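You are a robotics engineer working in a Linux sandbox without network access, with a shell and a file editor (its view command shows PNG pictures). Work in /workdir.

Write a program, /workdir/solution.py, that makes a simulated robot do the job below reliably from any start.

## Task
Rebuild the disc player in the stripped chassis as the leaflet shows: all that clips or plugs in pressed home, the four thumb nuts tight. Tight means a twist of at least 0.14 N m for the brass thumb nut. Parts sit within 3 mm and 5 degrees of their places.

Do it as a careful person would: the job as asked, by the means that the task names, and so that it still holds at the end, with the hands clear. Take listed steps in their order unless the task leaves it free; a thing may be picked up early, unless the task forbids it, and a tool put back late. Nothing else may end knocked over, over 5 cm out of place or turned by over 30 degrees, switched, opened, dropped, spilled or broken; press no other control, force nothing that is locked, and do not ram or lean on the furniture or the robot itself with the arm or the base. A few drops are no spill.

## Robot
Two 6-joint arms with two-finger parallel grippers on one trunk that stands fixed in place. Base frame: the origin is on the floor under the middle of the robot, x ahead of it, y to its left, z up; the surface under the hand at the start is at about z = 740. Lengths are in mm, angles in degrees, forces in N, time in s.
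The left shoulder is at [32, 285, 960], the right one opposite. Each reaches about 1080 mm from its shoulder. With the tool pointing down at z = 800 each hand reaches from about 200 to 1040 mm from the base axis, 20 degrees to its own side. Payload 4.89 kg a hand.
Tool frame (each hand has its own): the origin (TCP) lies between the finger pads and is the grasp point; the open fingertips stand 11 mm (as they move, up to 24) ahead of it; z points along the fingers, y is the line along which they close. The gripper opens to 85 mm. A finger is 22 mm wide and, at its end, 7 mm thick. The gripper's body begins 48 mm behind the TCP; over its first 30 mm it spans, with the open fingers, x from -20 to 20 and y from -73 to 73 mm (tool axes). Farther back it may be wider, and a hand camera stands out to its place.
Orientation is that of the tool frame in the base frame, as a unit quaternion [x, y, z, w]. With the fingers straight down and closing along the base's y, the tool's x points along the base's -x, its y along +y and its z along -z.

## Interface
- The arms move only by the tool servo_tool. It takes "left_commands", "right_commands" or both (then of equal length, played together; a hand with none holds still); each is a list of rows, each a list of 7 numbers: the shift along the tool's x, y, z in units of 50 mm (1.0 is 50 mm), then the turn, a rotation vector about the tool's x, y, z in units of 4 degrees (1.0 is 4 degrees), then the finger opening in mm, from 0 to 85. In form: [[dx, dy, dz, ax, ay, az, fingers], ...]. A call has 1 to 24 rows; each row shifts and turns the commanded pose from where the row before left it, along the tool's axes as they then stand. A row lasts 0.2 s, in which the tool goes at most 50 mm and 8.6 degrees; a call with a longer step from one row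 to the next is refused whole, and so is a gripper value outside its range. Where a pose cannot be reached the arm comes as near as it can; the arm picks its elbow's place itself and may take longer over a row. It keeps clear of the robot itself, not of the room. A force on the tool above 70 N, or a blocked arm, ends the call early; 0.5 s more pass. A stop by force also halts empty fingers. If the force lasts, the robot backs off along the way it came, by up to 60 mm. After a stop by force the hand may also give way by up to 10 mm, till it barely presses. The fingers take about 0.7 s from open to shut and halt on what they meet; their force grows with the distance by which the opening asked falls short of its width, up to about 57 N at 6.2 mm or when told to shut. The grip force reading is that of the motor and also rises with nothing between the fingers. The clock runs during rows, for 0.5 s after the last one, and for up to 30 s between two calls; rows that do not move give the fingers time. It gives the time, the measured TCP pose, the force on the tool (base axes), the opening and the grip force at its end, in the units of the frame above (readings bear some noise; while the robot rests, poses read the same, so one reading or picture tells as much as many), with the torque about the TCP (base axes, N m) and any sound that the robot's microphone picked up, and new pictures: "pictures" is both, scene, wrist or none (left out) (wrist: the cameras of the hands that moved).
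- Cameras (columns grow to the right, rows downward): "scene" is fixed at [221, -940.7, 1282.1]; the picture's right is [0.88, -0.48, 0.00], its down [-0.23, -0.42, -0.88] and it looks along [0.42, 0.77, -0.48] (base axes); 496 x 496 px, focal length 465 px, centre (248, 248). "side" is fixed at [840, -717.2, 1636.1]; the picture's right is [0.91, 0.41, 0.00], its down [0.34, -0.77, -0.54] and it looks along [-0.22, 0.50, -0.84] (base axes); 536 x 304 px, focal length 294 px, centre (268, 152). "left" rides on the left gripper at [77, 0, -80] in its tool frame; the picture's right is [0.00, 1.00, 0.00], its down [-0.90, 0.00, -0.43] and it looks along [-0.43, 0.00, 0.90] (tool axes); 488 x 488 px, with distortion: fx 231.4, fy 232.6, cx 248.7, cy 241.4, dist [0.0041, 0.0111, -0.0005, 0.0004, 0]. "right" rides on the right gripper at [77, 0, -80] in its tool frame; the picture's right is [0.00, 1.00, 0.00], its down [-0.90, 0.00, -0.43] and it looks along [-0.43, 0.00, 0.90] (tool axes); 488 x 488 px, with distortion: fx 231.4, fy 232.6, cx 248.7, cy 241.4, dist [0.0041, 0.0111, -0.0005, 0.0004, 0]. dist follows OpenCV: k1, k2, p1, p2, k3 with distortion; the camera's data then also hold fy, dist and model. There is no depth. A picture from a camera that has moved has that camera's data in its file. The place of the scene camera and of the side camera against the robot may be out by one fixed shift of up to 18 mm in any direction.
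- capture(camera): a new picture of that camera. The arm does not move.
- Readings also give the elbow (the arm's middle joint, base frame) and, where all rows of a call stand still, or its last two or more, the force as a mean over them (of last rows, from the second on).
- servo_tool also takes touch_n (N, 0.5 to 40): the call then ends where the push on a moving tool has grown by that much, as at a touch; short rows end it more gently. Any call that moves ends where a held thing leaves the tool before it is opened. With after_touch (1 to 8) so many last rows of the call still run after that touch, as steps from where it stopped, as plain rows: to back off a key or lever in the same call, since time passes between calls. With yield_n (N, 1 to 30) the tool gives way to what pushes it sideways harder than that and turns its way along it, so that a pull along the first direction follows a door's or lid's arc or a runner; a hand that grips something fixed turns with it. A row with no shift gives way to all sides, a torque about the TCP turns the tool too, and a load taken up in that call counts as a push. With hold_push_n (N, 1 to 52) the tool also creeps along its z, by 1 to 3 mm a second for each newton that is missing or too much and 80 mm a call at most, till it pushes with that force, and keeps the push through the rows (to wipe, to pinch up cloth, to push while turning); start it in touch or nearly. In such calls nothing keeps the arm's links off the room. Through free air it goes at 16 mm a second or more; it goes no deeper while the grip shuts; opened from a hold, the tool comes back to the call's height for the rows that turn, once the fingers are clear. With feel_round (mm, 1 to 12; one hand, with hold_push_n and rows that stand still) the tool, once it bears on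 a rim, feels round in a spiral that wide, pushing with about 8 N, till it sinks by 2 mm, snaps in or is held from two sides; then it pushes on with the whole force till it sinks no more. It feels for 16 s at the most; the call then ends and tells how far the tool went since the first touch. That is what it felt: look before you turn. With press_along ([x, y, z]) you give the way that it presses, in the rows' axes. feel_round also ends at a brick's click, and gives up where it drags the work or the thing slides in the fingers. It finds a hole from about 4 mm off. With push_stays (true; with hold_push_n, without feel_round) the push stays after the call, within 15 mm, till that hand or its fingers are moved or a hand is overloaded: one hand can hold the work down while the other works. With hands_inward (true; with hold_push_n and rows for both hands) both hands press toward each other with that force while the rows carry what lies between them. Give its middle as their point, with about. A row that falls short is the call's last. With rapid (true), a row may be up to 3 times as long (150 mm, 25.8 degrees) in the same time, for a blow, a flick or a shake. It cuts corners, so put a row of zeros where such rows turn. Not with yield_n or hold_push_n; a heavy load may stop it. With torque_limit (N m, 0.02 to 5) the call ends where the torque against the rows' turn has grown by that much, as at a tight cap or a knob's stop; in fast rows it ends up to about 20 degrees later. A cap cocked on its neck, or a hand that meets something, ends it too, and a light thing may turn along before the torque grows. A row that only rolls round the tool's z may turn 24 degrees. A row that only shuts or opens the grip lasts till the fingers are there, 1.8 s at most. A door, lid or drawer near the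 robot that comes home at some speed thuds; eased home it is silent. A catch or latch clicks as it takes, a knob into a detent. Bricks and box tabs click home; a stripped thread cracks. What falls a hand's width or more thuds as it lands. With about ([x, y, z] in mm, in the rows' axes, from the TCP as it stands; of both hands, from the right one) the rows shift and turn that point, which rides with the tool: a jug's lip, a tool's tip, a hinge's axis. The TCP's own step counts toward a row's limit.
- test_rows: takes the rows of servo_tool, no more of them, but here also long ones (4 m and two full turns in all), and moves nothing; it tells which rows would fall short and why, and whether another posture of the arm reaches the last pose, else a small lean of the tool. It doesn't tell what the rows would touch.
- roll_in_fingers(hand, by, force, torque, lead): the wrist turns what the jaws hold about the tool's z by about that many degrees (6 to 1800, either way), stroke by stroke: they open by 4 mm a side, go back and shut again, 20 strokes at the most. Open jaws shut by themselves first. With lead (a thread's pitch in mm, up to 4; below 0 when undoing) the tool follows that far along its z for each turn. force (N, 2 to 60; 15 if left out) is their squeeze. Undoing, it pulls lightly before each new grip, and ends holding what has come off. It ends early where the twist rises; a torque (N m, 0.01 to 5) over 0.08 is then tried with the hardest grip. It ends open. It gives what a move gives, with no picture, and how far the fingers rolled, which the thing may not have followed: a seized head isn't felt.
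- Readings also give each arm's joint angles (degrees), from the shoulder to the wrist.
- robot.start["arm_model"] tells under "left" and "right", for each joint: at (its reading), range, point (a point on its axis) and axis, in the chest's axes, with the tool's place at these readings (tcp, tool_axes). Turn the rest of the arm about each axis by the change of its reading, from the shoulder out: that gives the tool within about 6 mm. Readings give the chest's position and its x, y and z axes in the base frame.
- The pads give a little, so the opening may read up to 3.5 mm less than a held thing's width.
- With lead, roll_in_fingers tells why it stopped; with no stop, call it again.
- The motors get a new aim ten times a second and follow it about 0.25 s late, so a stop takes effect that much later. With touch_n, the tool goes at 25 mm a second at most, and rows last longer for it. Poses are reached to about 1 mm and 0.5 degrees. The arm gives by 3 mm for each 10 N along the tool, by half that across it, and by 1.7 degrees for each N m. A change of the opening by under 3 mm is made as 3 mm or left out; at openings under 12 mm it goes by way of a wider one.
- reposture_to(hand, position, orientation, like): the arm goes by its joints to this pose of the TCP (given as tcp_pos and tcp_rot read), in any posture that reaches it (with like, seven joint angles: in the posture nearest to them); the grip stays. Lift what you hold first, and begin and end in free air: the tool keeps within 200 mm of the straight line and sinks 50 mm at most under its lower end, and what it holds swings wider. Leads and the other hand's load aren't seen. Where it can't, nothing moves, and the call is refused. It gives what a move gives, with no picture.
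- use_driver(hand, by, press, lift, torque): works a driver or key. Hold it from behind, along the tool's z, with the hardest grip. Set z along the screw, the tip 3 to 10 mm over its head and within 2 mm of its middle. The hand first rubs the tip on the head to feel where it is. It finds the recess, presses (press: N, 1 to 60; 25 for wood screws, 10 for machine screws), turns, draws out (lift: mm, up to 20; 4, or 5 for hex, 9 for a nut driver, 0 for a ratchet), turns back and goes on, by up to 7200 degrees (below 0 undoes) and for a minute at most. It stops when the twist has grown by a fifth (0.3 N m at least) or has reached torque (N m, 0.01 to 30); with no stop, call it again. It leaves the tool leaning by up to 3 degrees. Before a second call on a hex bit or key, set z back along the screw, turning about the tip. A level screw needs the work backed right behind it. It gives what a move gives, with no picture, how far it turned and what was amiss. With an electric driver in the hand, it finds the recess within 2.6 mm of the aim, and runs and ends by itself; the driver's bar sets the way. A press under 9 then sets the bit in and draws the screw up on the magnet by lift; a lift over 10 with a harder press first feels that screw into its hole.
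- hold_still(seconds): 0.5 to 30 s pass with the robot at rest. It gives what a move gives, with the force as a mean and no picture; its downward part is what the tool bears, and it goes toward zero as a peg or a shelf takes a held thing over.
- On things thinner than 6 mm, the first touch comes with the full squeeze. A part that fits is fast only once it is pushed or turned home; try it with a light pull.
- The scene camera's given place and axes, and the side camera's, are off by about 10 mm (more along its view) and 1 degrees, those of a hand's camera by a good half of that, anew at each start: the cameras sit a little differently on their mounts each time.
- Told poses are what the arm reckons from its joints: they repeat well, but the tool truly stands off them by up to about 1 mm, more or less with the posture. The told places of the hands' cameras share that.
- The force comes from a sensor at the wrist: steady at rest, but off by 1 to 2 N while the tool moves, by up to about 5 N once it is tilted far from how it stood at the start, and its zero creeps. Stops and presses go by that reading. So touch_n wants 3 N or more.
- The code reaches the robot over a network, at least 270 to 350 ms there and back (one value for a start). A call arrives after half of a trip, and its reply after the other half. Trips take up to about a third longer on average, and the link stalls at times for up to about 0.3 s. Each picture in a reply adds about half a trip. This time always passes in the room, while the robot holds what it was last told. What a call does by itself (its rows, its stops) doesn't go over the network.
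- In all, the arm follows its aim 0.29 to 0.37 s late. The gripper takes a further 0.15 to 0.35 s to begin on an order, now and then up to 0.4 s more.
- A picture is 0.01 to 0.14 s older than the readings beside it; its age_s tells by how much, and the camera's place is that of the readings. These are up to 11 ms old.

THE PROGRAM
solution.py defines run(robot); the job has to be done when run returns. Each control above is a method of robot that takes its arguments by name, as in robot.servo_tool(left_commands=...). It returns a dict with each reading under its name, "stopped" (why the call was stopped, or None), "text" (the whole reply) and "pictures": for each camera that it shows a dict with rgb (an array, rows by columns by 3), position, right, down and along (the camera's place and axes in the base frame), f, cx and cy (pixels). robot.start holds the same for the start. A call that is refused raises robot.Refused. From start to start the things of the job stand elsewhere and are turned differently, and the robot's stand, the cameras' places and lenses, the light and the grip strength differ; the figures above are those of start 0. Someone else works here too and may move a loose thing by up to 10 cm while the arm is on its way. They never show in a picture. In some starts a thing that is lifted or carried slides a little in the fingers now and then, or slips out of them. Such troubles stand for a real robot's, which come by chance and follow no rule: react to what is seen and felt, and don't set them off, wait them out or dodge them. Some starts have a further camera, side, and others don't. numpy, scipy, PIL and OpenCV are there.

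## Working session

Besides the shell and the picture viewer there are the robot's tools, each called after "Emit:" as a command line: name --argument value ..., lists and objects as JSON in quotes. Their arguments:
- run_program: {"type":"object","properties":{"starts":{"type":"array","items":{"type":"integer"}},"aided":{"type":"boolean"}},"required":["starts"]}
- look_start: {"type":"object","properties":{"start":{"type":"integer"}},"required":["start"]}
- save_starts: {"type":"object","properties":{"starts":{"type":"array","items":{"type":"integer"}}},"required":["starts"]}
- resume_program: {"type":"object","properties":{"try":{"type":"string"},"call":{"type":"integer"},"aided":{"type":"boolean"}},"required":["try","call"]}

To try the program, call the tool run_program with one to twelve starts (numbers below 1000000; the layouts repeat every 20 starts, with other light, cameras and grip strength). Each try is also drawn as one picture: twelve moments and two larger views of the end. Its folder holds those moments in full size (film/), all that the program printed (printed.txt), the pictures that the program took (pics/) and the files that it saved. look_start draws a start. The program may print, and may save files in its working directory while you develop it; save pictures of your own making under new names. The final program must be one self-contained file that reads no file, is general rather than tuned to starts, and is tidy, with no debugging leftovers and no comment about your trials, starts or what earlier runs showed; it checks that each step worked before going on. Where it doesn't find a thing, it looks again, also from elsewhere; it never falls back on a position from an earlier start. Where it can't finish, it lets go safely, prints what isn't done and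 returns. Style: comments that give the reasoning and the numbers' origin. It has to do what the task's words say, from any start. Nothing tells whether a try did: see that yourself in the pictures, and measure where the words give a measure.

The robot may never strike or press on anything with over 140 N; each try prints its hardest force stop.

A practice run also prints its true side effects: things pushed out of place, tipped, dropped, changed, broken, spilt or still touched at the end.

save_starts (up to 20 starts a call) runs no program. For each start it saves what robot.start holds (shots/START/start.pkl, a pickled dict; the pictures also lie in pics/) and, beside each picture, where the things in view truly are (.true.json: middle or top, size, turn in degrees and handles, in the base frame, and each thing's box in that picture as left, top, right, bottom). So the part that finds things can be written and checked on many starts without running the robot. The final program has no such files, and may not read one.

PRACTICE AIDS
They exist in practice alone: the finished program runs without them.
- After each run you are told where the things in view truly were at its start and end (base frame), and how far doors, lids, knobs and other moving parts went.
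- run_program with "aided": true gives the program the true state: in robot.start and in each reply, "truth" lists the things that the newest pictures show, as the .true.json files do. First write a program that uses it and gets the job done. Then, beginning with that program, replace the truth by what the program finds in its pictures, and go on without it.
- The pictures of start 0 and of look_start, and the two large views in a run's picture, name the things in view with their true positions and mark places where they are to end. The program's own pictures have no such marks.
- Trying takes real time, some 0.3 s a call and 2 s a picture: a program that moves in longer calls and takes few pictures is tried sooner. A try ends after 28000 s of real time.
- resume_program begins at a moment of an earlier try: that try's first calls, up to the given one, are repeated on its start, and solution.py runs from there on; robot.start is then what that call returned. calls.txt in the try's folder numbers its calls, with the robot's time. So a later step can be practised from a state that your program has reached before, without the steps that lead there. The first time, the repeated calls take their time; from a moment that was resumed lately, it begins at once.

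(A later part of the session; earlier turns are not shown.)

```bash
cd /workdir && cat src/g_looking.py src/h_handling.py dev/harness.py dev/x_1.py dev/x_2.py dev/x_surv2.py dev/fits.py
```

```text
# ---------------------------------------------------------------------------------------------
# Looking round: the chassis, the cameras' seats and the loose parts
# ---------------------------------------------------------------------------------------------

# Where loose parts are looked for, in the player's frame: left of the chassis, right, behind.
AREAS = {1: ((-340, 130), (300, 530)), -1: ((-340, -530), (300, -130)), 0: ((90, -280), (240, 320))}


class Looking:
    def __init__(self, robot):
        self.robot, self.room = robot, Workplace()
        self.arms = {arm.sign: arm for arm in (Arm(robot, "left"), Arm(robot, "right"))}
        self.active = None

    def travel(self, arm, goal, jaw=None, load=None, but=(), look=False):
        """Takes an arm to a pose through free air. Only one arm at a time is over the bench."""
        if self.active not in (None, arm):
            self.park(self.active)
        self.active = arm
        opening = max(arm.opening, arm.jaw if jaw is None else jaw)
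        way = self.room.route(arm, arm.aim, goal, min(opening, 85), self.room.things(but), load)
        if way is None:
            raise Trouble("no free way for the arm")
        if not arm.move(way, jaw, rest=1, look=look):
            raise Trouble("the arm was stopped on its way")

    def park(self, arm):
        self.active = None
        self.travel(arm, shift(400, arm.sign * 330, 1000) @ DOWN)
        self.active = None

    def look_from(self, arm, camera, yaw=0, tilt=12, jaw=85):
        """A view with the camera at or near this point of the player's frame, or None.

        The camera looks 25 degrees toward the fingers, so a tool tilted by 12 degrees sees what
        lies under it best; where that is too far out, the tool leans the other way."""
        frame, things = self.room.frame, self.room.things()
        options = itertools.product((0, -12, -24, -36), (0, -30, -60, -90, 30), (0, -30, -60, -90))
        for lean, dx, dy in sorted(options, key=lambda each: np.hypot(*each[1:]) - 2 * each[0]):
            tool = frame @ turn(Z, yaw) @ turn(Y, tilt + lean) @ DOWN
            spot = apply(frame, np.add(camera, (dx, arm.sign * dy, 0)))
            tool = moved(tool, spot - (tool @ arm.eye.on_tool)[:3, 3])
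            if self.room.gap(arm, tool, jaw, things) > 8 and self.room.route(arm, arm.aim, tool, 85, things):
                self.travel(arm, tool, jaw, look=True)
                return arm.view()
        return None

    def get_bearings(self, arm):
        """Finds the chassis and corrects the arm's camera by it. Returns the views taken."""
        views = [View(self.robot.start["pictures"][arm.side], arm.eye, self.robot.start[arm.side + "_opening"])]
        for x, y in ((590, 60), (500, 0), (680, 0), (590, 200)):
            self.travel(arm, shift(x, arm.sign * y, 1040) @ DOWN, 85, look=True)
            views.append(arm.view())
            find_fingers(arm.eye, views[-2:])
            frame, worth = find_chassis(views[-1:])
            if worth > 0.24:  # a chassis scores over 0.3
                break
        else:
            raise Trouble("the chassis was not found")
        self.room.frame = frame
        for camera, yaw, tilt, jaw in (((-90, 20), 0, 0, 60), ((-20, 160), -75, 0, 25),
                                       ((0, -30), 75, 0, 85), ((-140, 120), 0, -12, 85)):
            views.append(self.look_from(arm, (camera[0], arm.sign * camera[1], 200), arm.sign * yaw, tilt, jaw))
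        views = [view for view in views[1:] if view]
        self.room.frame, _ = calibrate(arm.eye, views, frame)
        find_cast(arm.eye, views, self.room.frame)
        return views

    def sweep(self, arm, height=220, offset=0):
        """Views that show each spot on an arm's side of the bench from two places or more."""
        stations = [(-240, 270), (-100, 270), (40, 270), (110, 120 + 40 * arm.sign), (180, 270),
                    (180, 400), (40, 400), (-100, 400), (-240, 400)]
        views = [self.look_from(arm, (x + offset, arm.sign * (y - offset), height)) for x, y in stations]
        return [view for view in views if view]

    def find(self, parts, views, area):
        """Looks for these parts in an area of the player's frame, and notes those that show."""
        room = self.room
        relief = Relief(views, room.frame, area, [(CHASSIS, room.frame), (LEAFLET, room.frame @ room.leaflet)])
        for kind in KINDS.values():
            wanted = [part for part in parts if part.kind is kind and part.place is None]
            things = [each for each in room.things() if each[0] not in (GROUND, FURNITURE)]
            for part, place in zip(wanted, search(kind, len(wanted), relief, views, things) if wanted else ()):
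                part.place = place

    def survey(self):
        self.park(self.arms[-1])
        over, swept = [], {}
        for side, arm in self.arms.items():
            over += self.get_bearings(arm)
            swept[side] = self.sweep(arm)
        room = self.room
        swept[0] = over + [view for side in self.arms for view in swept[side]
                           if apply(inverse(room.frame), view.camera[:3, 3]) @ (1, -side / 2, 0) > -130]
        worth, leaflet = find_leaflet(swept[0], room.frame)
        if worth > 0.4:
            room.leaflet = inverse(room.frame) @ leaflet
        for side in (0, 1, -1):
            self.find([part for part in room.parts if part.kind.side == side], swept[side], AREAS[side])
        for side in (1, -1):
            if any(part.place is None for part in room.parts):
                self.find(room.parts, swept[side], AREAS[side])
# ---------------------------------------------------------------------------------------------
# Taking parts up
# ---------------------------------------------------------------------------------------------

@dataclass(eq=False)
class Plan:
    cost: float
    arm: Arm
    grip: Grip
    start: np.ndarray  # the part's pose, as the twin or spin that the grip is meant for
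    opening: float  # of the fingers as they come down
    goal: np.ndarray  # where the part is let go


def back(tool, distance):
    return tool @ shift(0, 0, -distance)


class Handling(Looking):
    def strain(self, arm, tool):
        """A cost for the arm's posture: a turned wrist, a stretched elbow, a reach across."""
        joints = arm.joints(tool)
        if joints is None or arm.joints(back(tool, 45)) is None:
            return np.inf
        across_middle = -arm.sign * apply(inverse(self.room.frame), tool[:3, 3])[1]
        return ((joints[5] / 130) ** 2 + (max(0, 45 - joints[2]) / 25) ** 2
                + max(0, across_middle - 60) / 60 + (angle(tool[:3, 2], -Z) / 50) ** 2)

    def room_to_open(self, arm, tool, width, things, slacks):
        """The best opening for fingers that come to or leave this pose, and a cost for how
        tight it is there; each slack is a gap between a pad and the part."""
        ground = [each for each in things if each[0] is GROUND]
        others = [each for each in things if each[0] is not GROUND]
        best = np.inf, None
        if self.room.gap(arm, tool, width, ground, limit=1) < 0.3:
            return best
        for slack in slacks:
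            opening, gap = min(width + 2 * slack, 85), 4
            for distance in (0, 12, 30):
                gap = self.room.gap(arm, back(tool, distance), opening, others, limit=gap) if gap > 0 else gap
            if gap > 0 and self.room.gap(arm, tool, opening, ground, limit=1) >= 0.3:
                best = min(best, (2 / (gap + 0.5) + 2 / slack - 0.7, opening))
            if gap >= 4:
                break
        return best

    def plan(self, part, goals, choice, arms=None, shunned=()):
        """The cheapest way to take a part up with one of these grips and let it go at one of
        the goals, given as (cost, pose); None if there is none."""
        kind, things, best = part.kind, self.room.things(but=[part]), None
        starts = kind.spun(part.place, 15) if kind.spin is not None else [part.place]
        ways = []
        for arm, grip in itertools.product(arms or self.arms.values(), choice):
            ends = sorted(((cost + self.strain(arm, goal @ grip.tool), k) for k, (cost, goal) in enumerate(goals)))
            for start in starts if ends[0][0] < np.inf else ():
                tool = start @ grip.tool
                if tool[2, 2] < -0.3:
                    cost = grip.cost + self.strain(arm, tool) + sum(2 * (apart(tool, each)[1] < 10) for each in shunned)
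                    ways.append((cost + ends[0][0], cost, arm, grip, start, ends))
        leaving = {}
        for bound, cost, arm, grip, start, ends in sorted(ways, key=first):
            if bound >= (best.cost if best else np.inf):
                break
            tight, opening = self.room_to_open(arm, start @ grip.tool, grip.width, things, (6, 4, 2.5))
            for end, k in ends:
                if cost + tight + end >= (best.cost if best else np.inf):
                    break
                if (arm, grip, k) not in leaving:
                    leaving[arm, grip, k] = self.room_to_open(arm, goals[k][1] @ grip.tool, grip.width, things, (2,))[0]
                total = cost + tight + end + leaving[arm, grip, k]
                if total < (best.cost if best else np.inf):
                    best = Plan(total, arm, grip, start, opening, goals[k][1])
        return best

    def close_look(self, part, plan):
        """Fits the part to two close views, taken with the hand turned as for the grip: the
        arm's own errors are then the same in the pictures as in the grip."""
        arm, kind, tool = plan.arm, part.kind, plan.start @ plan.grip.tool
        things, views = self.room.things(), []
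        for options in ([(-60, 0, -55), (0, 55, -50), (0, -55, -50), (-30, 0, -70), (0, 0, -80)],
                        [(0, 0, -30), (0, 0, -40)]):
            for offset in options:
                spot = tool @ shift(*offset)
                if self.room.gap(arm, spot, 85, things) > 5 and self.room.route(arm, arm.aim, spot, 85, things):
                    self.travel(arm, spot, 85, look=True)
                    views.append(arm.view())
                    break
        if not views:
            raise Trouble("no place to look from")
        others, lean = self.room.things(but=[part])[1:], min(4, 150 / kind.solid.extent)
        place = part.place
        for reach in (12, 5):
            place, worth = fit(kind.solid, place, views, leeway(upright_at(kind.solid, place), (1.5, 1.5, 1), [lean] * 3), others, reach)
        if worth + 0.3 * likeness(kind.solid, place, views, others) < 0.25:
            raise Trouble("not where it was")
        part.place = place

    def take(self, part, plan):
        """Comes down on the part, shuts the fingers and lifts it. Returns its pose in the tool."""
        arm, grip = plan.arm, plan.grip
        tool = plan.start @ grip.tool
        arm.move([back(tool, 25)], plan.opening, rest=2)
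        if not arm.move([tool], stride=5, touch_n=6):
            arm.move([back(tool, 30)])
            raise Trouble("the fingers met something")
        arm.settle(tool)
        hold = inverse(arm.tool) @ plan.start
        arm.move([], max(grip.width - 8, 0), rest=3)
        if not -4.5 < arm.opening - grip.width < 1.5:
            arm.move([], plan.opening, rest=1)
            arm.move([back(tool, 30)])
            raise Trouble("the fingers did not close on it as they should")
        # The pads draw the part to the middle between them.
        hold = shift(0, -(hold @ grip.tool)[1, 3], 0) @ hold
        part.place = None
        arm.move([moved(arm.aim, 20 * Z)], stride=8)
        return hold

    def see_held(self, arm, kind, hold, view):
        """The held part's pose in the tool, corrected by a picture."""
        place, middle = view.tool @ hold, apply(hold, kind.solid.centre)
        freedom = leeway(inverse(hold) @ shift(0, 0, fingertip(arm.opening) - 5), (0.8, 0.2, 0.3), (0.2, 1, 0.7))
        place, worth = fit(kind.solid, place, [view], freedom, (), 8)
        return inverse(view.tool) @ place, worth

    def see_carrier(self, solid, place, view, things):
        """The pose of the chassis or of a board in it, as this view has it."""
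        freedom = leeway(LEVEL, (0.7, 0.7, 0.3), (0.02, 0.02, 0.15))
        return fit(solid, place, [view], freedom, things, 6)
# development only: logs calls and fits, saves checkpoints
exec(open('/workdir/dev/all.py').read())
import re,traceback,copy
VERBOSE=[0];LOG=open('log.txt','w');T0=time.time();NAMES={id(v):k for k,v in list(globals().items()) if isinstance(v,Solid)}
def log(*a): print(*a,file=LOG,flush=True)
def r1(x,n=1): return str(np.round(np.asarray(x,float),n).tolist()).replace(' ','')
class Proxy:
    def __init__(s,robot,n=0): s.r=robot;s.n=n;s.start=robot.start;s.Refused=robot.Refused;s.job=None;s.truth={};s.jaw=0
    def __getattr__(s,name):
        f=getattr(s.r,name)
        def g(**k):
            s.n+=1
            try: r=f(**k)
            except Exception as e: log(s.n,name,'REFUSED',e);raise
            for t in r.get('truth') or []: s.truth[t['name']]=t
            h=k.get('hand') or ('left' if 'left_commands' in k else 'right' if 'right_commands' in k else None)
            if h and (VERBOSE[0] or r['stopped'] or 'heard' in r['text'] or len(k)>2 or name!='servo_tool' or 'reach' in r['text'] or abs(k[h+'_commands'][-1][6]-s.jaw)>1):
                s.jaw=k[h+'_commands'][-1][6] if name=='servo_tool' else -9
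                rows=k.get(h+'_commands');o={a:b for a,b in k.items() if a not in(h+'_commands','pictures','hand')}
                txt=' | '.join(l for l in r['text'].split('\n') if not re.match(r'(t|left[_ ][\w \']*|right[_ ][\w \']*|chest \w+|picture.*|truth):',l) and l.strip())
                F=s.job.room.frame if s.job else np.eye(4)
                log(f"  {s.n} t{r['t']:.0f} {h[0]}",name if not rows else f'{len(rows)}r j{rows[-1][6]:.0f}',o or '','@',r1(apply(inverse(F),r[h+'_tcp_pos'])),'F',r1(r[h+'_contact_force']),'M',r1(r[h+'_moment'],2),'o',r[h+'_opening'],r[h+'_finger_force'],txt[:400].replace('the force on the tool changed by as much as was asked; the commanded pose now lies on the row\'s line, as far along as the tool got','TOUCH'))
            return r
        return g
_fit=fit;SHOW=[0];NPIC=[0]
def fit(solid,place,views,freedom,things=(),reach=12):
    p,w=_fit(solid,place,views,freedom,things,reach)
    if SHOW[0]:
        NPIC[0]+=1;c=pose(solid.centre)
        log(f'    fit#{NPIC[0]}',NAMES.get(id(solid)),len(views),'v d',r1(apply(p,solid.centre)-apply(place,solid.centre),2),r1(step_of(p@inverse(place))[3:]),f'w {w:.2f}')
        pickle.dump((NAMES.get(id(solid)),place,p,freedom,[(NAMES.get(id(a)),b) for a,b in things],[dict(vars(v),smooth=None,eye=vars(v.eye).copy(),rgb=cv2.imencode('.png',v.rgb)[1]) for v in views]),open(f'fit{NPIC[0]}.pkl','wb'))
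    return p,w
def quiet(f):
    def g(*a,**k):
        old=SHOW[0];SHOW[0]=0
        try: return f(*a,**k)
        finally: SHOW[0]=old
    return g
search=quiet(search);find_chassis=quiet(find_chassis);find_leaflet=quiet(find_leaflet)
def save(job,tag):
    n=job.robot.n
    st=dict(n=n,frame=job.room.frame,leaflet=job.room.leaflet,parts=[(p.place,p.home) for p in job.room.parts],active=job.active and job.active.sign,
      arms={s:dict(eye=vars(a.eye).copy(),aim=a.aim,jaw=a.jaw,root=a.root,limits=a.limits) for s,a in job.arms.items()},model=job.robot.start['arm_model'],extra={k:v for k,v in vars(job).items() if k not in('robot','room','arms','active')} and None)
    pickle.dump(st,open(f'ck{n}.pkl','wb'));log('CHECKPOINT',n,tag,f'real {time.time()-T0:.0f} cpu {time.process_time():.0f}')
def load(cls,robot,path):
    st=pickle.load(open(path,'rb'));px=Proxy(robot,st['n']);px.start=dict(robot.start);px.start['arm_model']=st['model']
    fake=dict(position=[0,0,0],right=[1,0,0],down=[0,1,0],along=[0,0,1]);px.start['pictures']=dict(left=fake,right=fake)
    job=cls(px);px.job=job;job.room.frame=st['frame'];job.room.leaflet=st['leaflet'];job.active=job.arms.get(st['active'])
    for p,(a,b) in zip(job.room.parts,st['parts']): p.place,p.home=a,b
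    for s,a in job.arms.items():
        d=st['arms'][s];vars(a.eye).update(d['eye']);a.aim=d['aim'];a.jaw=d['jaw']
    return job
def parts(job):
    for p in job.room.parts: log('   ',p.kind.name,p.place is not None and (r1(apply(inverse(job.room.frame)@p.place,p.kind.solid.centre)),'tilt',round(angle(p.place[:3,2],Z))),p.home)
def traced(cls,name,check=False):
    f=getattr(cls,name)
    def g(self,*a,**k):
        if check: save(self,name+' '+' '.join(str(getattr(getattr(x,'kind',x),'name',x))[:40] for x in a[:1]))
        else: log('>',name,*[getattr(getattr(x,'kind',x),'name','') for x in a])
        try: return f(self,*a,**k)
        except Trouble as e:
            if not hasattr(e,'told'): log('! TROUBLE',name,e);e.told=1
            raise
    setattr(cls,name,g)
exec(open('/workdir/dev/harness.py').read())
def seat_of(job,k):
    name,on,at=STEPS[k];F=job.room.frame
    base=F if on=='chassis' else F@shift(*[s[2] for s in STEPS if s[0]==on][0])
    return (CHASSIS if on=='chassis' else KINDS[on].solid),base,shift(*at)
def upto_hover(job,k):
    part=job.room.parts[k];K=part.kind;S,base,at=seat_of(job,k)
    goals=[(0,g) for g in K.spun(base@at,30) if K.solid is not FUSE or g[2,2]>.99]
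    t=time.time();plan=job.plan(part,goals,K.grips);log('plan',K.name,plan and (plan.cost,plan.arm.side,plan.opening),time.time()-t)
    job.close_look(part,plan);plan=job.plan(part,goals,K.grips,[plan.arm]);arm=plan.arm
    hold=job.take(part,plan);goal=plan.goal
    job.travel(arm,moved(goal,Z*(K.entry+5))@inverse(hold),load=(K.solid,hold),look=True)
    v=arm.view();hold,w=job.see_held(arm,K,hold,v)
    b2,w2=job.see_carrier(S,base,v,[(K.solid,v.tool@hold)]+[t for t in job.room.things()[1:] if t[0] is not S])
    goal=b2@inverse(base)@goal
    tool=K.nearest(goal,arm.tool@hold)@inverse(hold)
    arm.move([moved(tool,Z*(K.entry+2))]);arm.settle(moved(tool,Z*(K.entry+2)))
    return part,arm,hold,tool,goal
def rel(arm,tool): log('     off seat',r1(arm.tool[:3,3]-tool[:3,3]),r1(step_of(arm.tool@inverse(tool))[3:]))
exec(open('/workdir/dev/x_1.py').read())
def run(robot):
    job=load(Handling,robot,'/workdir/runs/012_start11/ck71.pkl');SHOW[0]=1;log([k for k in robot.start if not k.startswith(('left','right'))])
    job.room.parts[17].place=job.room.frame@shift(157,40,0)
    for k in(2,4,5,3):
        save(job,k)
        part,arm,hold,tool,goal=upto_hover(job,k);rel(arm,tool)
        arm.move([moved(arm.aim,-Z*(part.kind.entry+5))],stride=2,touch_n=5);rel(arm,tool)
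        for f in(10,20,35,48) if k!=3 else (8,):
            arm.move([],rest=6,hold_push_n=f);rel(arm,tool)
            if 'heard' in arm.reply['text']: log([k for k in arm.reply if not k.startswith(('left','right'))]);break
        arm.aim=arm.tool
        arm.move([],arm.opening+5,rest=2);arm.move([back(arm.aim,30)],look=True);part.place=goal;part.home=True
        fit(part.kind.solid,goal,[arm.view()],leeway(LEVEL,(1,1,2),(1,1,1)))
    save(job,'end')
exec(open('/workdir/dev/harness.py').read())
def run(robot):
    px=Proxy(robot);job=Looking(px);px.job=job
    job.survey();parts(job);save(job,'surveyed')
    import resource;log('maxrss',resource.getrusage(0).ru_maxrss//1024)
# python dev/fits.py RUN_DIR n n n ... : overlays of logged fits
exec(open('/workdir/dev/rec.py').read())
d='/workdir/runs/'+sys.argv[1];ims=[];size=int(os.environ.get('S',440))
for n in sys.argv[2:]:
    name,p0,p,fr,things,vs=pickle.load(open(f'{d}/fit{n}.pkl','rb'))
    for s in vs:
        v=View.__new__(View);vars(v).update(s);e=Eye(None);vars(e).update(s['eye']);v.eye=e;v.rgb=cv2.imdecode(s['rgb'],1);v.smooth=v.rgb.astype(np.uint16)*256
        ims.append(label(overlay(v,[(globals()[name],p,[(globals()[a],b) for a,b in things if a])],crop=int(os.environ.get('C',20)),size=size),f'{n} {name}'))
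pack(ims)
```

```bash
cd /workdir && cat src/c_vision.py
```

```text
# ---------------------------------------------------------------------------------------------
# Seeing: fitting the edges of a solid to the hand cameras' pictures
# ---------------------------------------------------------------------------------------------

class View:
    """One picture of a hand camera."""

    COARSE = 4  # pixels to a cell of the masks

    def __init__(self, picture, eye, opening):
        self.eye, self.opening = eye, opening
        self.focal = np.array([picture["f"], picture.get("fy", picture["f"])])
        self.centre = np.array([picture["cx"], picture["cy"]])
        self.dist = picture.get("dist", np.zeros(5))
        self.told = told_place(picture)
        self.rgb = picture["rgb"]
        self.smooth = cv2.GaussianBlur(self.rgb.astype(np.uint16) * 256, (0, 0), 0.6)
        # Most of any picture is mat, bench or chassis, which are about equally bright.
        self.brightness = np.percentile(np.log(self.rgb[len(self.rgb) // 3::4, ::4] + 4.0).mean(2), 62)

    @property
    def camera(self):
        return self.told @ self.eye.mount

    @property
    def tool(self):
        return self.told @ inverse(self.eye.told)

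    def hiders(self, things):
        """The hand and these things, in the camera's frame."""
        back = inverse(self.camera)
        return ([(hand(round(self.opening)), inverse(self.eye.on_tool))]
                + [(solid, back @ place) for solid, place in things])

    def edges(self, solid, place, things, reach):
        spacing = np.clip(round(solid.extent / 20) / 2 + 0.5, 1, 3)
        return Edges(self, solid, inverse(self.camera) @ place, self.hiders(things), reach, spacing)

    def project(self, points):
        """Pixels of points given in the camera's frame, by OpenCV's lens model."""
        depth = np.maximum(points[..., 2], 1e-3)
        x, y = np.clip(points[..., 0] / depth, -2, 2), np.clip(points[..., 1] / depth, -2, 2)
        k1, k2, p1, p2, k3 = self.dist
        r = x * x + y * y
        scale = 1 + r * (k1 + r * (k2 + r * k3))
        return np.stack([x * scale + 2 * p1 * x * y + p2 * (r + 2 * x * x),
                         y * scale + p1 * (r + 2 * y * y) + 2 * p2 * x * y],
                        axis=-1) * self.focal + self.centre

    def inside(self, pixels, border=6):
        return ((pixels > border) & (pixels < np.array(self.rgb.shape[1::-1]) - border)).all(-1)

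    def shows(self, points, hiders):
        """Which of these points, given in the camera's frame, are in the picture and not hidden."""
        keep = self.inside(self.project(points)) & (points[:, 2] > 20)
        keep[keep] = (first_hit(hiders, np.zeros(3), unit(points[keep]))
                      > np.linalg.norm(points[keep], axis=1) - 1.5)
        return keep

    def rays(self):
        """A ray in the camera's frame for every COARSE-th pixel."""
        pixels = np.dstack(np.meshgrid(*(np.arange(0.0, n, self.COARSE) for n in self.rgb.shape[1::-1])))
        flat = (pixels - self.centre) / self.focal
        for _ in range(3):
            rays = np.dstack([flat, np.ones(flat.shape[:2])])
            flat = flat + (pixels - self.project(rays)) / self.focal
        return unit(rays)

    def bare(self, things):
        """A coarse mask of the pixels that show neither the hand nor one of these things."""
        rays = self.rays()
        free = np.isinf(first_hit(self.hiders(things), np.zeros(3), rays.reshape(-1, 3)))
        return cv2.erode(free.reshape(rays.shape[:2]).astype(np.float32), np.ones((2, 2)))

    def colours(self, pixels):
        return sample(self.smooth, pixels) / np.float32(256)

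    def tones(self, points):
        """At points given in the camera's frame: brightness, red against blue and green against
        both, as logarithms and taken from the mat's, so that exposure and cast drop out."""
        mix = np.float32([[1 / 3, 1, -0.5], [1 / 3, 0, 1], [1 / 3, -1, -0.5]])
        return np.log(self.colours(self.project(points)) + 4) @ mix - np.float32([self.brightness, *self.eye.cast])


def told_place(picture):
    axes = np.column_stack([picture["right"], picture["down"], picture["along"]])
    return pose(picture["position"], Rotation.from_matrix(axes).as_matrix())


def sample(image, pixels):
    """Bilinear lookup of an array of pixels whose last axis is (column, row)."""
    grid = pixels.reshape(-1, pixels.shape[-2], 2).astype(np.float32)
    found = cv2.remap(image, grid, None, cv2.INTER_LINEAR, borderMode=cv2.BORDER_REPLICATE)
    return found.reshape(pixels.shape[:-1] + image.shape[2:])


class Edges:
    """The edges that a solid should show in a view, and the contrast found across each.

    place is the solid's pose in the camera's frame; hiders are (solid, pose) in that frame too.
    strength[i, k] tells how much of an edge lies offsets[k] pixels beside point i, and
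    slope[i] how far that point's image moves across the edge for each unit of a twist()."""

    def __init__(self, view, solid, place, hiders, reach, spacing):
        points, tangents = solid.outline(inverse(place)[:3, 3], spacing)
        seen = apply(place, points)
        keep = view.shows(seen, hiders)
        self.points, seen = points[keep], seen[keep]
        if not keep.any():
            return
        self.pixels = view.project(seen)
        motion = np.stack([view.project(seen + 0.01 * axis) - self.pixels
                           for axis in place[:3, :3].T], axis=1) / 0.01
        along = unit(np.einsum("nk,nkp->np", tangents[keep], motion))
        self.normals = along[:, ::-1] * (1, -1)
        push = np.einsum("nkp,np->nk", motion, self.normals)
        self.slope = np.hstack([push, np.radians(np.cross(self.points, push))])
        # Colour profiles in half-pixel steps, on three lines side by side to tame the grain.
        steps = np.arange(-reach - 1, reach + 1.1, 0.5)
        self.offsets = steps[1:-1]
        lines = (self.pixels[:, None, None] + np.array([-1.3, 0, 1.3])[:, None, None]
                 * along[:, None, None] + steps[:, None] * self.normals[:, None, None])
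        colour = view.colours(lines)
        profile = colour.mean(1)
        self.contrast = np.linalg.norm(profile[:, 2:] - profile[:, :-2], axis=2)
        askew = np.linalg.norm(colour[:, 2] - colour[:, 0], axis=2)[:, 1:-1] / 2.6
        # Saturating at about 10 levels a pixel keeps a glint from outvoting a faint true edge.
        clear = np.maximum(self.contrast - askew - 1.5, 0)
        self.strength = clear / (clear + 10)

    def __len__(self):
        return len(self.points)

    def nearest(self, expected, width):
        """For each point, the offset of the likeliest edge near the expected one, and a weight."""
        c = self.contrast
        peak = (c[:, 1:-1] >= c[:, :-2]) & (c[:, 1:-1] > c[:, 2:])
        bend = np.minimum(c[:, :-2] - 2 * c[:, 1:-1] + c[:, 2:], -1e-6)
        where = self.offsets[1:-1] + 0.25 * np.clip((c[:, :-2] - c[:, 2:]) / bend, -1, 1)
        worth = peak * self.strength[:, 1:-1] / (1 + ((where - expected[:, None]) / width) ** 2) ** 2
        each, best = np.arange(len(c)), worth.argmax(1)
        return where[each, best], worth[each, best]


def best_step(sets, slopes, start):
    """The step, a few units from start at most, that lays the edges on the most contrast.

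    A random search that narrows on its best tries, so that no single wrong edge can trap it."""
    strength, slope = np.vstack([edges.strength for edges in sets]), np.vstack(slopes)
    random = np.random.default_rng(0)
    few = random.permutation(len(slope))[:500]
    strength, slope = strength[few], slope[few]
    ridge = strength - cv2.blur(strength, (17, 1), borderType=cv2.BORDER_REFLECT)
    mean, root = np.zeros(len(start)), np.eye(len(start))
    best = mean
    for count, soften in ((2500, 2.5), (800, 2.0), (600, 1.5), (400, 1.0)):
        table = np.pad(cv2.GaussianBlur(ridge, (13, 1), soften), ((0, 0), (1, 1)))
        tries = np.vstack([best, mean + random.normal(size=(count, len(start))) @ root.T])
        column = np.rint(2 * tries @ slope.T).astype(int) + table.shape[1] // 2
        score = table[np.arange(len(slope)), np.clip(column, 0, table.shape[1] - 1)].mean(1)
        score -= 0.002 * ((tries - start) ** 2).sum(1)
        top = tries[np.argsort(-score)[:20]]
        best, mean = top[0], top[:8].mean(0)
        root = np.linalg.cholesky(np.cov(top.T) + 0.001 * np.eye(len(start)))
    return best


def refine_step(sets, slopes, start, width):
    """Robust least squares on the nearest edges; a unit away from start costs as much as a
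    pixel's miss at one point."""
    slope, step = np.vstack(slopes), np.zeros(len(start))
    for narrowing in (1.5, 1.2, 1.0, 1.0):
        found = [edges.nearest(each @ step, width * narrowing) for edges, each in zip(sets, slopes)]
        offset, weight = (np.concatenate(column) for column in zip(*found))
        step = np.linalg.solve((slope.T * weight) @ slope + np.eye(len(start)),
                               (slope.T * weight) @ offset + start)
    return step


def leeway(frame, shifts, turns):
    """How far a thing may be off, along and about a frame's axes, as steps in the thing's own."""
    return adjoint(frame) * np.r_[shifts, turns]


def fit(solid, place, views, freedom, things=(), reach=12):
    """The solid's pose that best suits the views, and how well it does (0 to 1).

    freedom is a leeway() round place; reach is how many pixels off the first guess may be."""
    total, sets = np.zeros(6), []
    for reach, width in [(reach, None)] * (reach > 5) + [(5, 2.0), (4, 1.2), (4, 0.8)]:
        sets = [edges for edges in (view.edges(solid, place, things, reach) for view in views) if len(edges)]
        if sum(map(len, sets)) < 12:
            return place, 0.0
        slopes = [edges.slope @ freedom for edges in sets]
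        step = refine_step(sets, slopes, -total, width) if width else best_step(sets, slopes, -total)
        total, place = total + step, place @ twist(freedom @ step)
    return place, np.concatenate([edges.nearest(each @ step, 1.2)[1] for edges, each in zip(sets, slopes)]).mean()


def find_fingers(eye, views):
    """A first correction of the camera's seat, which may be out by 20 mm along its view."""
    tries = []
    for along in (0, -9, 9, -18, 18):
        eye.mount = shift(0, 0, along)
        tries.append((calibrate(eye, views)[1], eye.mount))
    eye.mount = max(tries, key=lambda each: each[0])[1]


def calibrate(eye, views, frame=None):
    """Corrects the camera's seat by its own fingers and, if its pose is roughly given, by the
    chassis. Returns the chassis's pose and the fit's worth.

    The fingers fix where the camera sits; the chassis, seen from several sides, how it is turned."""
    freedom = np.diag([5, 5, 5] + [0.05 if frame is None else 0.5] * 3 + [3, 3, 2, 0.02, 0.02, 0.6])
    total = np.zeros(12)
    rough = [(28, None), (10, None)] if frame is None else [(10, None)]
    for reach, width in rough + [(5, 2.0), (4, 1.2), (4, 0.8), (4, 0.8)]:
        sets, slopes = [], []
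        for view in views:
            place = inverse(eye.on_tool)
            seen = [(Edges(view, pads(view.opening), place, [], reach, 1), place, 0)]
            if frame is not None:
                seen.append((view.edges(CHASSIS, frame, (), reach), inverse(view.camera) @ frame, 1))
            for edges, place, moves in seen:
                if len(edges):
                    sets.append(edges)
                    slopes.append(np.c_[-edges.slope @ adjoint(inverse(place)), moves * edges.slope] @ freedom)
        if width:
            step = refine_step(sets, slopes, -total, width)
        else:  # the rough search moves one thing only: the camera, or else the chassis
            step, free = np.zeros(12), slice(0, 3) if frame is None else slice(6, 12)
            step[free] = best_step(sets, [each[:, free] for each in slopes], -total[free])
        total += step
        eye.mount = eye.mount @ twist((freedom @ step)[:6])
        frame = None if frame is None else frame @ twist((freedom @ step)[6:])
    return frame, np.concatenate([edges.nearest(each @ step, 1.2)[1] for edges, each in zip(sets, slopes)]).mean()


def find_cast(eye, views, frame):
    """Sets the camera's colour cast to the tone of the mat, wherever these views show it."""
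    spots = apply(frame, np.c_[np.random.default_rng(0).uniform(*MAT, (2000, 2)), np.zeros(2000)])
    tones = []
    for view in views:
        seen = apply(inverse(view.camera), spots)
        seen = seen[view.shows(seen, view.hiders([(CHASSIS, frame)]))]
        tones.extend(view.tones(seen) if len(seen) else [])
    eye.cast = eye.cast + np.median(tones, axis=0)[1:]


def find_leaflet(views, frame):
    """The leaflet stands behind the mat; it is wanted only so as to keep clear of it."""
    tries = []
    for x, y in itertools.product((215, 235), (0, -25, 25)):
        place = frame @ shift(x, y, -3) @ turn(Y, 30)
        for reach in (20, 8):
            place, worth = fit(SHEET, place, views, leeway(LEVEL, (5, 7, 2), (0.1, 1, 0.5)), [(CHASSIS, frame)], reach)
        tries.append((worth, place))
        if worth > 0.5:
            break
    return max(tries, key=lambda each: each[0])
```

```bash
cd /workdir && cat src/d_search.py; ls runs/013_start11; tail -30 runs/013_start11/log.txt
```

```text
# ---------------------------------------------------------------------------------------------
# Searching: where on the bench do several pictures agree with a part's outline and colours?
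# ---------------------------------------------------------------------------------------------

# Each material's usual tone (see View.tones) and its spread, measured under many lights.
TONES = {
    "mat": ((0, 0.01, 0), (0.25, 0.08, 0.04)), "wood": ((0, 0.81, 0.06), (0.3, 0.16, 0.05)),
    "green": ((-0.5, 0.28, 0.33), (0.35, 0.2, 0.17)), "brown": ((-0.35, 1.1, 0), (0.35, 0.4, 0.07)),
    "yellow": ((0, 1.17, 0.29), (0.4, 0.35, 0.12)), "brass": ((-0.35, 1.45, 0.28), (0.45, 0.45, 0.15)),
    "blue": ((-0.45, -0.5, -0.03), (0.35, 0.22, 0.06)), "black": ((-0.75, 0.25, -0.05), (0.35, 0.14, 0.06)),
    "glass": ((-1.1, 0.25, 0.05), (0.45, 0.4, 0.15)), "metal": ((0.05, 0.4, -0.01), (0.4, 0.25, 0.06)),
    "steel": ((0.15, 0.25, 0), (0.35, 0.12, 0.05)), "white": ((0.35, 0.4, 0), (0.25, 0.17, 0.05)),
    "red": ((-0.8, 1.1, -0.36), (0.45, 0.4, 0.15)), "hole": ((-1.2, 0.3, 0), (0.6, 0.7, 0.15)),
}


def tone_match(tones, material):
    """From -1, where a tone is that of the bare mat or bench, to 1 for the material's."""
    def likelihood(name):
        mean, width = np.float32(TONES[name])
        return (1 + (((tones - mean) / width) ** 2).sum(-1) / 4) ** -3.5 / width.prod()

    own = likelihood(material)
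    return 2 * own / (own + likelihood("mat") + likelihood("wood") + 1.5) - 1


def surface(solid, eye, count, margin=0):
    """Rays from an eye into the solid's box: the points they hit and the material there, and
    the points in the box that the other rays were aimed at."""
    aims = solid.centre + (solid.size + 2 * margin) * np.random.default_rng(0).uniform(-0.5, 0.5, (count, 3))
    depth, piece, _ = solid.cast(eye, unit(aims - eye))
    hit = np.isfinite(depth)
    return eye + unit(aims - eye)[hit] * depth[hit, None], solid.material[piece[hit]], aims[~hit]


def likeness(solid, place, views, things):
    """How well the pictures show the solid's colours at this pose and not round it, -1 to 1.
    Small patches count for more than their share: it is they that tell a part's ends apart."""
    found, around = {}, []
    for view in views:
        local, hiders = inverse(view.camera) @ place, view.hiders(things)
        points, material, beside = surface(solid, inverse(local)[:3, 3], 700, 5)
        seen, beside = apply(local, points), apply(local, beside)
        shown = view.shows(seen, hiders)
        for name in set(material[shown]) & set(TONES):
            found.setdefault(name, []).extend(tone_match(view.tones(seen[shown & (material == name)]), name))
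        beside = beside[view.shows(beside, hiders)]
        if len(beside) and found:
            around.extend(tone_match(view.tones(beside), max(found, key=lambda name: len(found[name]))))
    if not found:
        return 0.0
    own = np.average([np.mean(each) for each in found.values()], weights=[len(each) ** 0.5 for each in found.values()])
    return own - (np.mean(np.maximum(around, 0)) if around else 0)


class Relief:
    """Edges and colours at each cell of a grid over the bench, level by level, as the mean of
    all views that see the cell. What really lies at a level agrees between views; the rest
    smears out. area holds the grid's corners in the frame, whose z is the mat's top."""

    LEVEL, SIDES, RIM = 4, 12, 40  # mm between levels; directions of edges; spare cells all round

    def __init__(self, views, frame, area, things, cell=2):
        self.frame, self.corner, self.cell, self.cache = frame, np.array(area[0], float), cell, {}
        self.size = tuple(((np.array(area[1]) - area[0]) // cell).astype(int).tolist())
        self.cells = np.dstack(np.meshgrid(*map(np.arange, self.size))) * cell + self.corner
        self.maps = [self.flatten(view, things) for view in views]

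    def flatten(self, view, things):
        """A view laid out on the mat's plane: edge direction (doubled, so that its sign drops
        out), tones, and whether the pixel is of use. Also the camera's place over that plane."""
        camera = inverse(self.frame) @ view.camera
        x, y = (start + self.cell * np.arange(-self.RIM, count + self.RIM, 0.5)
                for start, count in zip(self.corner, self.size))
        seen = apply(inverse(camera), np.dstack([*np.meshgrid(x, y), np.zeros((len(y), len(x)))]))
        pixels = view.project(seen)
        usable = sample(view.bare(things), pixels / view.COARSE) * view.inside(pixels, 2) * (seen[..., 2] > 30)
        tones = view.tones(seen)
        gx, gy = (cv2.Sobel(tones, cv2.CV_32F, k, 1 - k) / 8 for k in (1, 0))
        edge = np.dstack([(gx * gx - gy * gy).sum(2), 2 * (gx * gy).sum(2)])
        strength = np.sqrt(np.linalg.norm(edge, axis=2, keepdims=True)) + 1e-6
        edge = cv2.GaussianBlur(edge / (strength * (strength + 0.06)), (0, 0), 1.0)
        layers = np.dstack([edge, tones, np.ones_like(usable)]) * usable[..., None]
        return np.ascontiguousarray(layers[::2, ::2], np.float32), camera[:3, 3]

    def layer(self, level, what):
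        """The evidence, in hundredths, for a material or an edge's direction (a number) at a level."""
        if level not in self.cache:
            stack = []
            for layers, eye in self.maps:
                # A higher plane's picture is the mat's, shrunk toward the point under the camera.
                scale, foot = eye[2] / max(eye[2] - level * self.LEVEL, 1), (eye[:2] - self.corner) / self.cell
                stack.append(cv2.warpAffine(layers, np.c_[scale * np.eye(2), foot * (1 - scale) + self.RIM],
                                            self.size, flags=cv2.INTER_LINEAR | cv2.WARP_INVERSE_MAP))
            stack = np.array(stack)
            total, whole = stack.sum(0), stack[..., 5:] > 0.99
            tones, count = np.sort(np.where(whole, stack[..., 2:5], 9), axis=0), whole.sum(0)[None]
            median = (np.take_along_axis(tones, np.maximum(count - 1, 0) // 2, 0)  # leaves glare out
                      + np.take_along_axis(tones, count // 2, 0))[0] / 2
            self.cache[level] = total[..., :2] / (total[..., 5:] + 0.5), median, count[0, ..., 0] > 0
        if (level, what) not in self.cache:
            edge, tones, seen = self.cache[level]
            if what in TONES:
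                found = tone_match(tones, what) * seen
            else:
                phase = 2 * np.pi * what / self.SIDES
                found = edge @ np.float32([-np.cos(phase), -np.sin(phase)])
            self.cache[level, what] = np.rint(100 * found).astype(np.int16)
        return self.cache[level, what]

    def free(self, things):
        """The cells over which none of these things lies."""
        spots = apply(self.frame, np.insert(self.cells, 2, 15, axis=2)).reshape(-1, 3)
        eye = apply(self.frame, (0, 0, 1e5))
        return np.isinf(first_hit(things, eye, unit(spots - eye))).reshape(self.cells.shape[:2])

    def matches(self, solid, rest, period, stances, count):
        """The best poses of a solid that rests so, as (score, pose); it looks the same again
        after turning by period degrees. Each stance is a lean, the height of the solid's lowest
        point, and a mask of the cells where it may lie like that."""
        rest = rest @ pose(-solid.centre)
        points, tangents, patches, materials = template(solid, rest)
        spots, hull = np.vstack([points, patches]), apply(rest, solid.creases(3)[0])
        steps = int(np.radians(period) * np.linalg.norm(spots[:, :2], axis=1).max() / self.cell / 1.3)
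        (width, height), found = self.size, []
        for lean, base, mask in stances:
            left, top, columns, rows = cv2.boundingRect(mask.astype(np.uint8))
            for yaw in np.linspace(0, period, max(steps, 1), endpoint=False) if rows else ():
                turned = lean @ turn(Z, yaw)
                turned[2, 3] = base - (hull @ turned[2, :3]).min()
                cells = np.rint(apply(turned, spots) / (self.cell, self.cell, self.LEVEL)) + (left, top, 0)
                sides = np.rint(np.arctan2(tangents @ turned[1, :3], tangents @ turned[0, :3]) / np.pi * self.SIDES)
                score = np.where(mask[top:top + rows, left:left + columns], 0, -15000).astype(np.int16)
                for (i, j, level), what in zip(cells.astype(int).tolist(), (sides % self.SIDES).tolist() + materials):
                    if -columns < i < width and -rows < j < height:
                        source = self.layer(level, what)[max(j, 0):j + rows, max(i, 0):i + columns]
                        score[max(-j, 0):, max(-i, 0):][:source.shape[0], :source.shape[1]] += source
                for _ in range(count):
                    _, best, _, (i, j) = cv2.minMaxLoc(score)
                    found.append((best / 100 / len(points),
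                                  self.frame @ shift(*self.cells[top + j, left + i], 0) @ turned @ rest))
                    cv2.circle(score, (i, j), int(12 / self.cell), -15000, -1)
        return found


def template(solid, rest):
    """What shows from straight above: edge points with their tangents, and patches of colour."""
    random, eye = np.random.default_rng(0), apply(inverse(rest), (0.1, 0.2, 2000))
    points, tangents = solid.outline(eye, 1.5)
    few = np.resize(random.permutation(len(points)), 100)
    patches, material, _ = surface(solid, eye, 1500)
    groups = [np.flatnonzero(material == name) for name in TONES]
    shares = np.sqrt([len(group) for group in groups])
    some = np.concatenate([group[:round(22 * share / shares.sum())] for group, share in zip(groups, shares)])
    return (apply(rest, points[few]), tangents[few] @ rest[:3, :3].T,
            apply(rest, patches[some]), material[some].tolist())


def best_views(views, solid, place, things, count):
    """The views that show most of the solid, and largest."""
    spots = apply(place, solid.centre + solid.size * np.random.default_rng(0).uniform(-0.4, 0.4, (24, 3)))
    ranked = []
    for view in views:
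        seen = apply(inverse(view.camera), spots)
        ranked.append(view.shows(seen, view.hiders(things)).mean() / np.linalg.norm(seen.mean(0)))
    return [views[k] for k in np.argsort(ranked)[::-1][:count] if ranked[k] > 0.3 * max(ranked)]


def upright_at(solid, place):
    """A frame at the solid's middle with the base's axes, as seen from the solid's own."""
    return inverse(place) @ pose(apply(place, solid.centre))


def examine(kind, place, views, things):
    """Fits a rough pose to the views. Returns how much it then looks like the part, and the pose."""
    views, lean = best_views(views, kind.solid, place, things, 5), min(10, 400 / kind.solid.extent)
    for _ in range(2):
        freedom = leeway(upright_at(kind.solid, place), (2, 2, 2), (lean, lean, lean / 2))
        place, worth = fit(kind.solid, place, views, freedom, things, reach=9)
    return worth + 0.3 * likeness(kind.solid, place, views, things), place


def candidates(kind, relief, things, count):
    """Rough poses of a kind of part: a list for each of count spots, the likeliest first."""
    free, solid = relief.free(things), kind.solid
    stances = [(LEVEL, base, free) for base in kind.bases]
    for (axis, end), degrees in itertools.product(np.ndindex(2, 2), kind.leans):
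        # Across the mat's edge a part leans down to the bench.
        outward = (2 * end - 1) * (relief.cells[..., axis] - MAT[end, axis])
        stances.append((turn(np.cross(Z, np.eye(3)[axis]), (2 * end - 1) * degrees), -MAT_THICKNESS,
                        free & (outward > -4) & (outward < min(solid.extent, 30) + 2)))
    found = []
    for rotation, period in kind.rests:
        found += relief.matches(solid, rotation, period, stances, min(count, 7))
    found.sort(key=lambda each: -each[0])
    spots, middles = [], np.zeros((0, 3))
    for score, place in found[:1500]:
        gaps = np.linalg.norm(middles - apply(place, solid.centre), axis=1)
        if not len(gaps) or gaps.min() > max(12, 0.6 * solid.extent):
            if len(spots) < count and score > 0.1:
                spots.append([(score, place)])
                middles = np.vstack([middles, apply(place, solid.centre)])
        else:
            spot = spots[gaps.argmin()]
            if len(spot) < 4 and score > 0.75 * spot[0][0] and all(kind.apart(place, other)[1] > 22 for _, other in spot):
                spot.append((score, place))
    return [[place for _, place in spot] for spot in spots]


def search(kind, count, relief, views, things):
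    """Up to count poses at which the views show a part of this kind, the likeliest first.
    In surveys, parts score 0.3 to 0.85 and what merely resembles them 0.3 at most."""
    found = []
    for k, spot in enumerate(candidates(kind, relief, [each for each in things if each[0] is not HOLDERS], count + 8)):
        if k > count and sum(score > 0.36 for score, _ in found) >= count:
            break
        score, place = max((examine(kind, place, views, things) for place in spot), key=first)
        if kind.spin is Z and score > 0.15 and (score < 0.42 or angle(place[:3, 2], Z) > 10):
            score, place = max([(score, place)] + [examine(kind, each, views, things)
                                                   for each in kind.tumbled(place)], key=first)
        if score > 0.27 and all(kind.apart(place, other)[0] > 10 for _, other in found):
            found.append((score, place))
    return [place for _, place in sorted(found, key=first, reverse=True)[:count]]


def find_chassis(views):
    """The chassis's rough pose, its open side toward the robot. Its mat lies on the bench."""
    relief = Relief(views, shift(0, 0, BENCH + MAT_THICKNESS), ((320, -440), (1000, 440)), [], cell=4)
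    anywhere = [(LEVEL, CHASSIS.low[:, 2].min(), np.ones(relief.cells.shape[:2], bool))]
    tries = [relief.matches(CHASSIS, turn(Z, yaw), 0, anywhere, 1)[0] for yaw in np.arange(-12, 13, 1.5)]
    place = max(tries, key=first)[1]
    for reach in (10, 6):
        place, worth = fit(CHASSIS, place, views, leeway(LEVEL, (4, 4, 0.3), (0.01, 0.01, 1)), reach=reach)
    return place, worth
calls.txt
ck71.pkl
film
film.png
fit1.pkl
fit2.pkl
log.txt
pics
printed.txt
solution.py
['stopped', 'text', 't', 'chest position', 'chest axes', 'pictures', 'arm_model']
CHECKPOINT 71 2 real 110 cpu 0
plan switch (np.float64(1.0849968615374173), 'left', 35.6) 0.030283689498901367
  72 t183 l 15r j85  @ [153.7,353.3,64.1] F [0.3,0.3,-0.3] M [-0.05,0.04,0.01] o 85.1 0.1 
    fit#1 SWITCH 2 v d [0.28,-0.08,0.12] [0.1,0.1,0.3] w 0.55
    fit#2 SWITCH 2 v d [-0.0,0.0,0.0] [-0.0,-0.0,-0.0] w 0.55
  74 t187 l 3r j36  @ [116.4,400.4,34.2] F [0.2,0.1,0.3] M [-0.03,0.03,0.02] o 35.3 0.0 
  75 t189 l 5r j36 {'touch_n': 6} @ [116.7,400.3,23.8] F [0.6,0.9,1.2] M [-0.07,-0.02,0.0] o 35.6 0.3 stopped in row 4 (left hand): TOUCH
```

```bash
cd /workdir && python dev/fits.py 013_start11 1 && ls runs/013_start11/pics runs/013_start11/film && tail -5 runs/013_start11/calls.txt | cut -c1-700; cat runs/013_start11/printed.txt | tail -20
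```

```text
runs/013_start11/film:
00_87s.png
01_92s.png
02_99s.png
03_113s.png
04_120s.png
05_127s.png
06_135s.png
07_143s.png
08_152s.png
09_170s.png
10_183s.png
11_190s.png

runs/013_start11/pics:
096_left.json
096_left.png
097_left.json
097_left.png
099_left.json
099_left.png
72 183.1 s servo_tool
73 185.0 s servo_tool
74 187.0 s servo_tool
75 188.7 s servo_tool
76 189.9 s servo_tool
Traceback (most recent call last):
  File "<string>", line 7, in run
  File "<string>", line 11, in upto_hover
  File "/workdir/src/h_handling.py", line 105, in take
    raise Trouble("the fingers met something")
<run_path>.Trouble: the fingers met something
```

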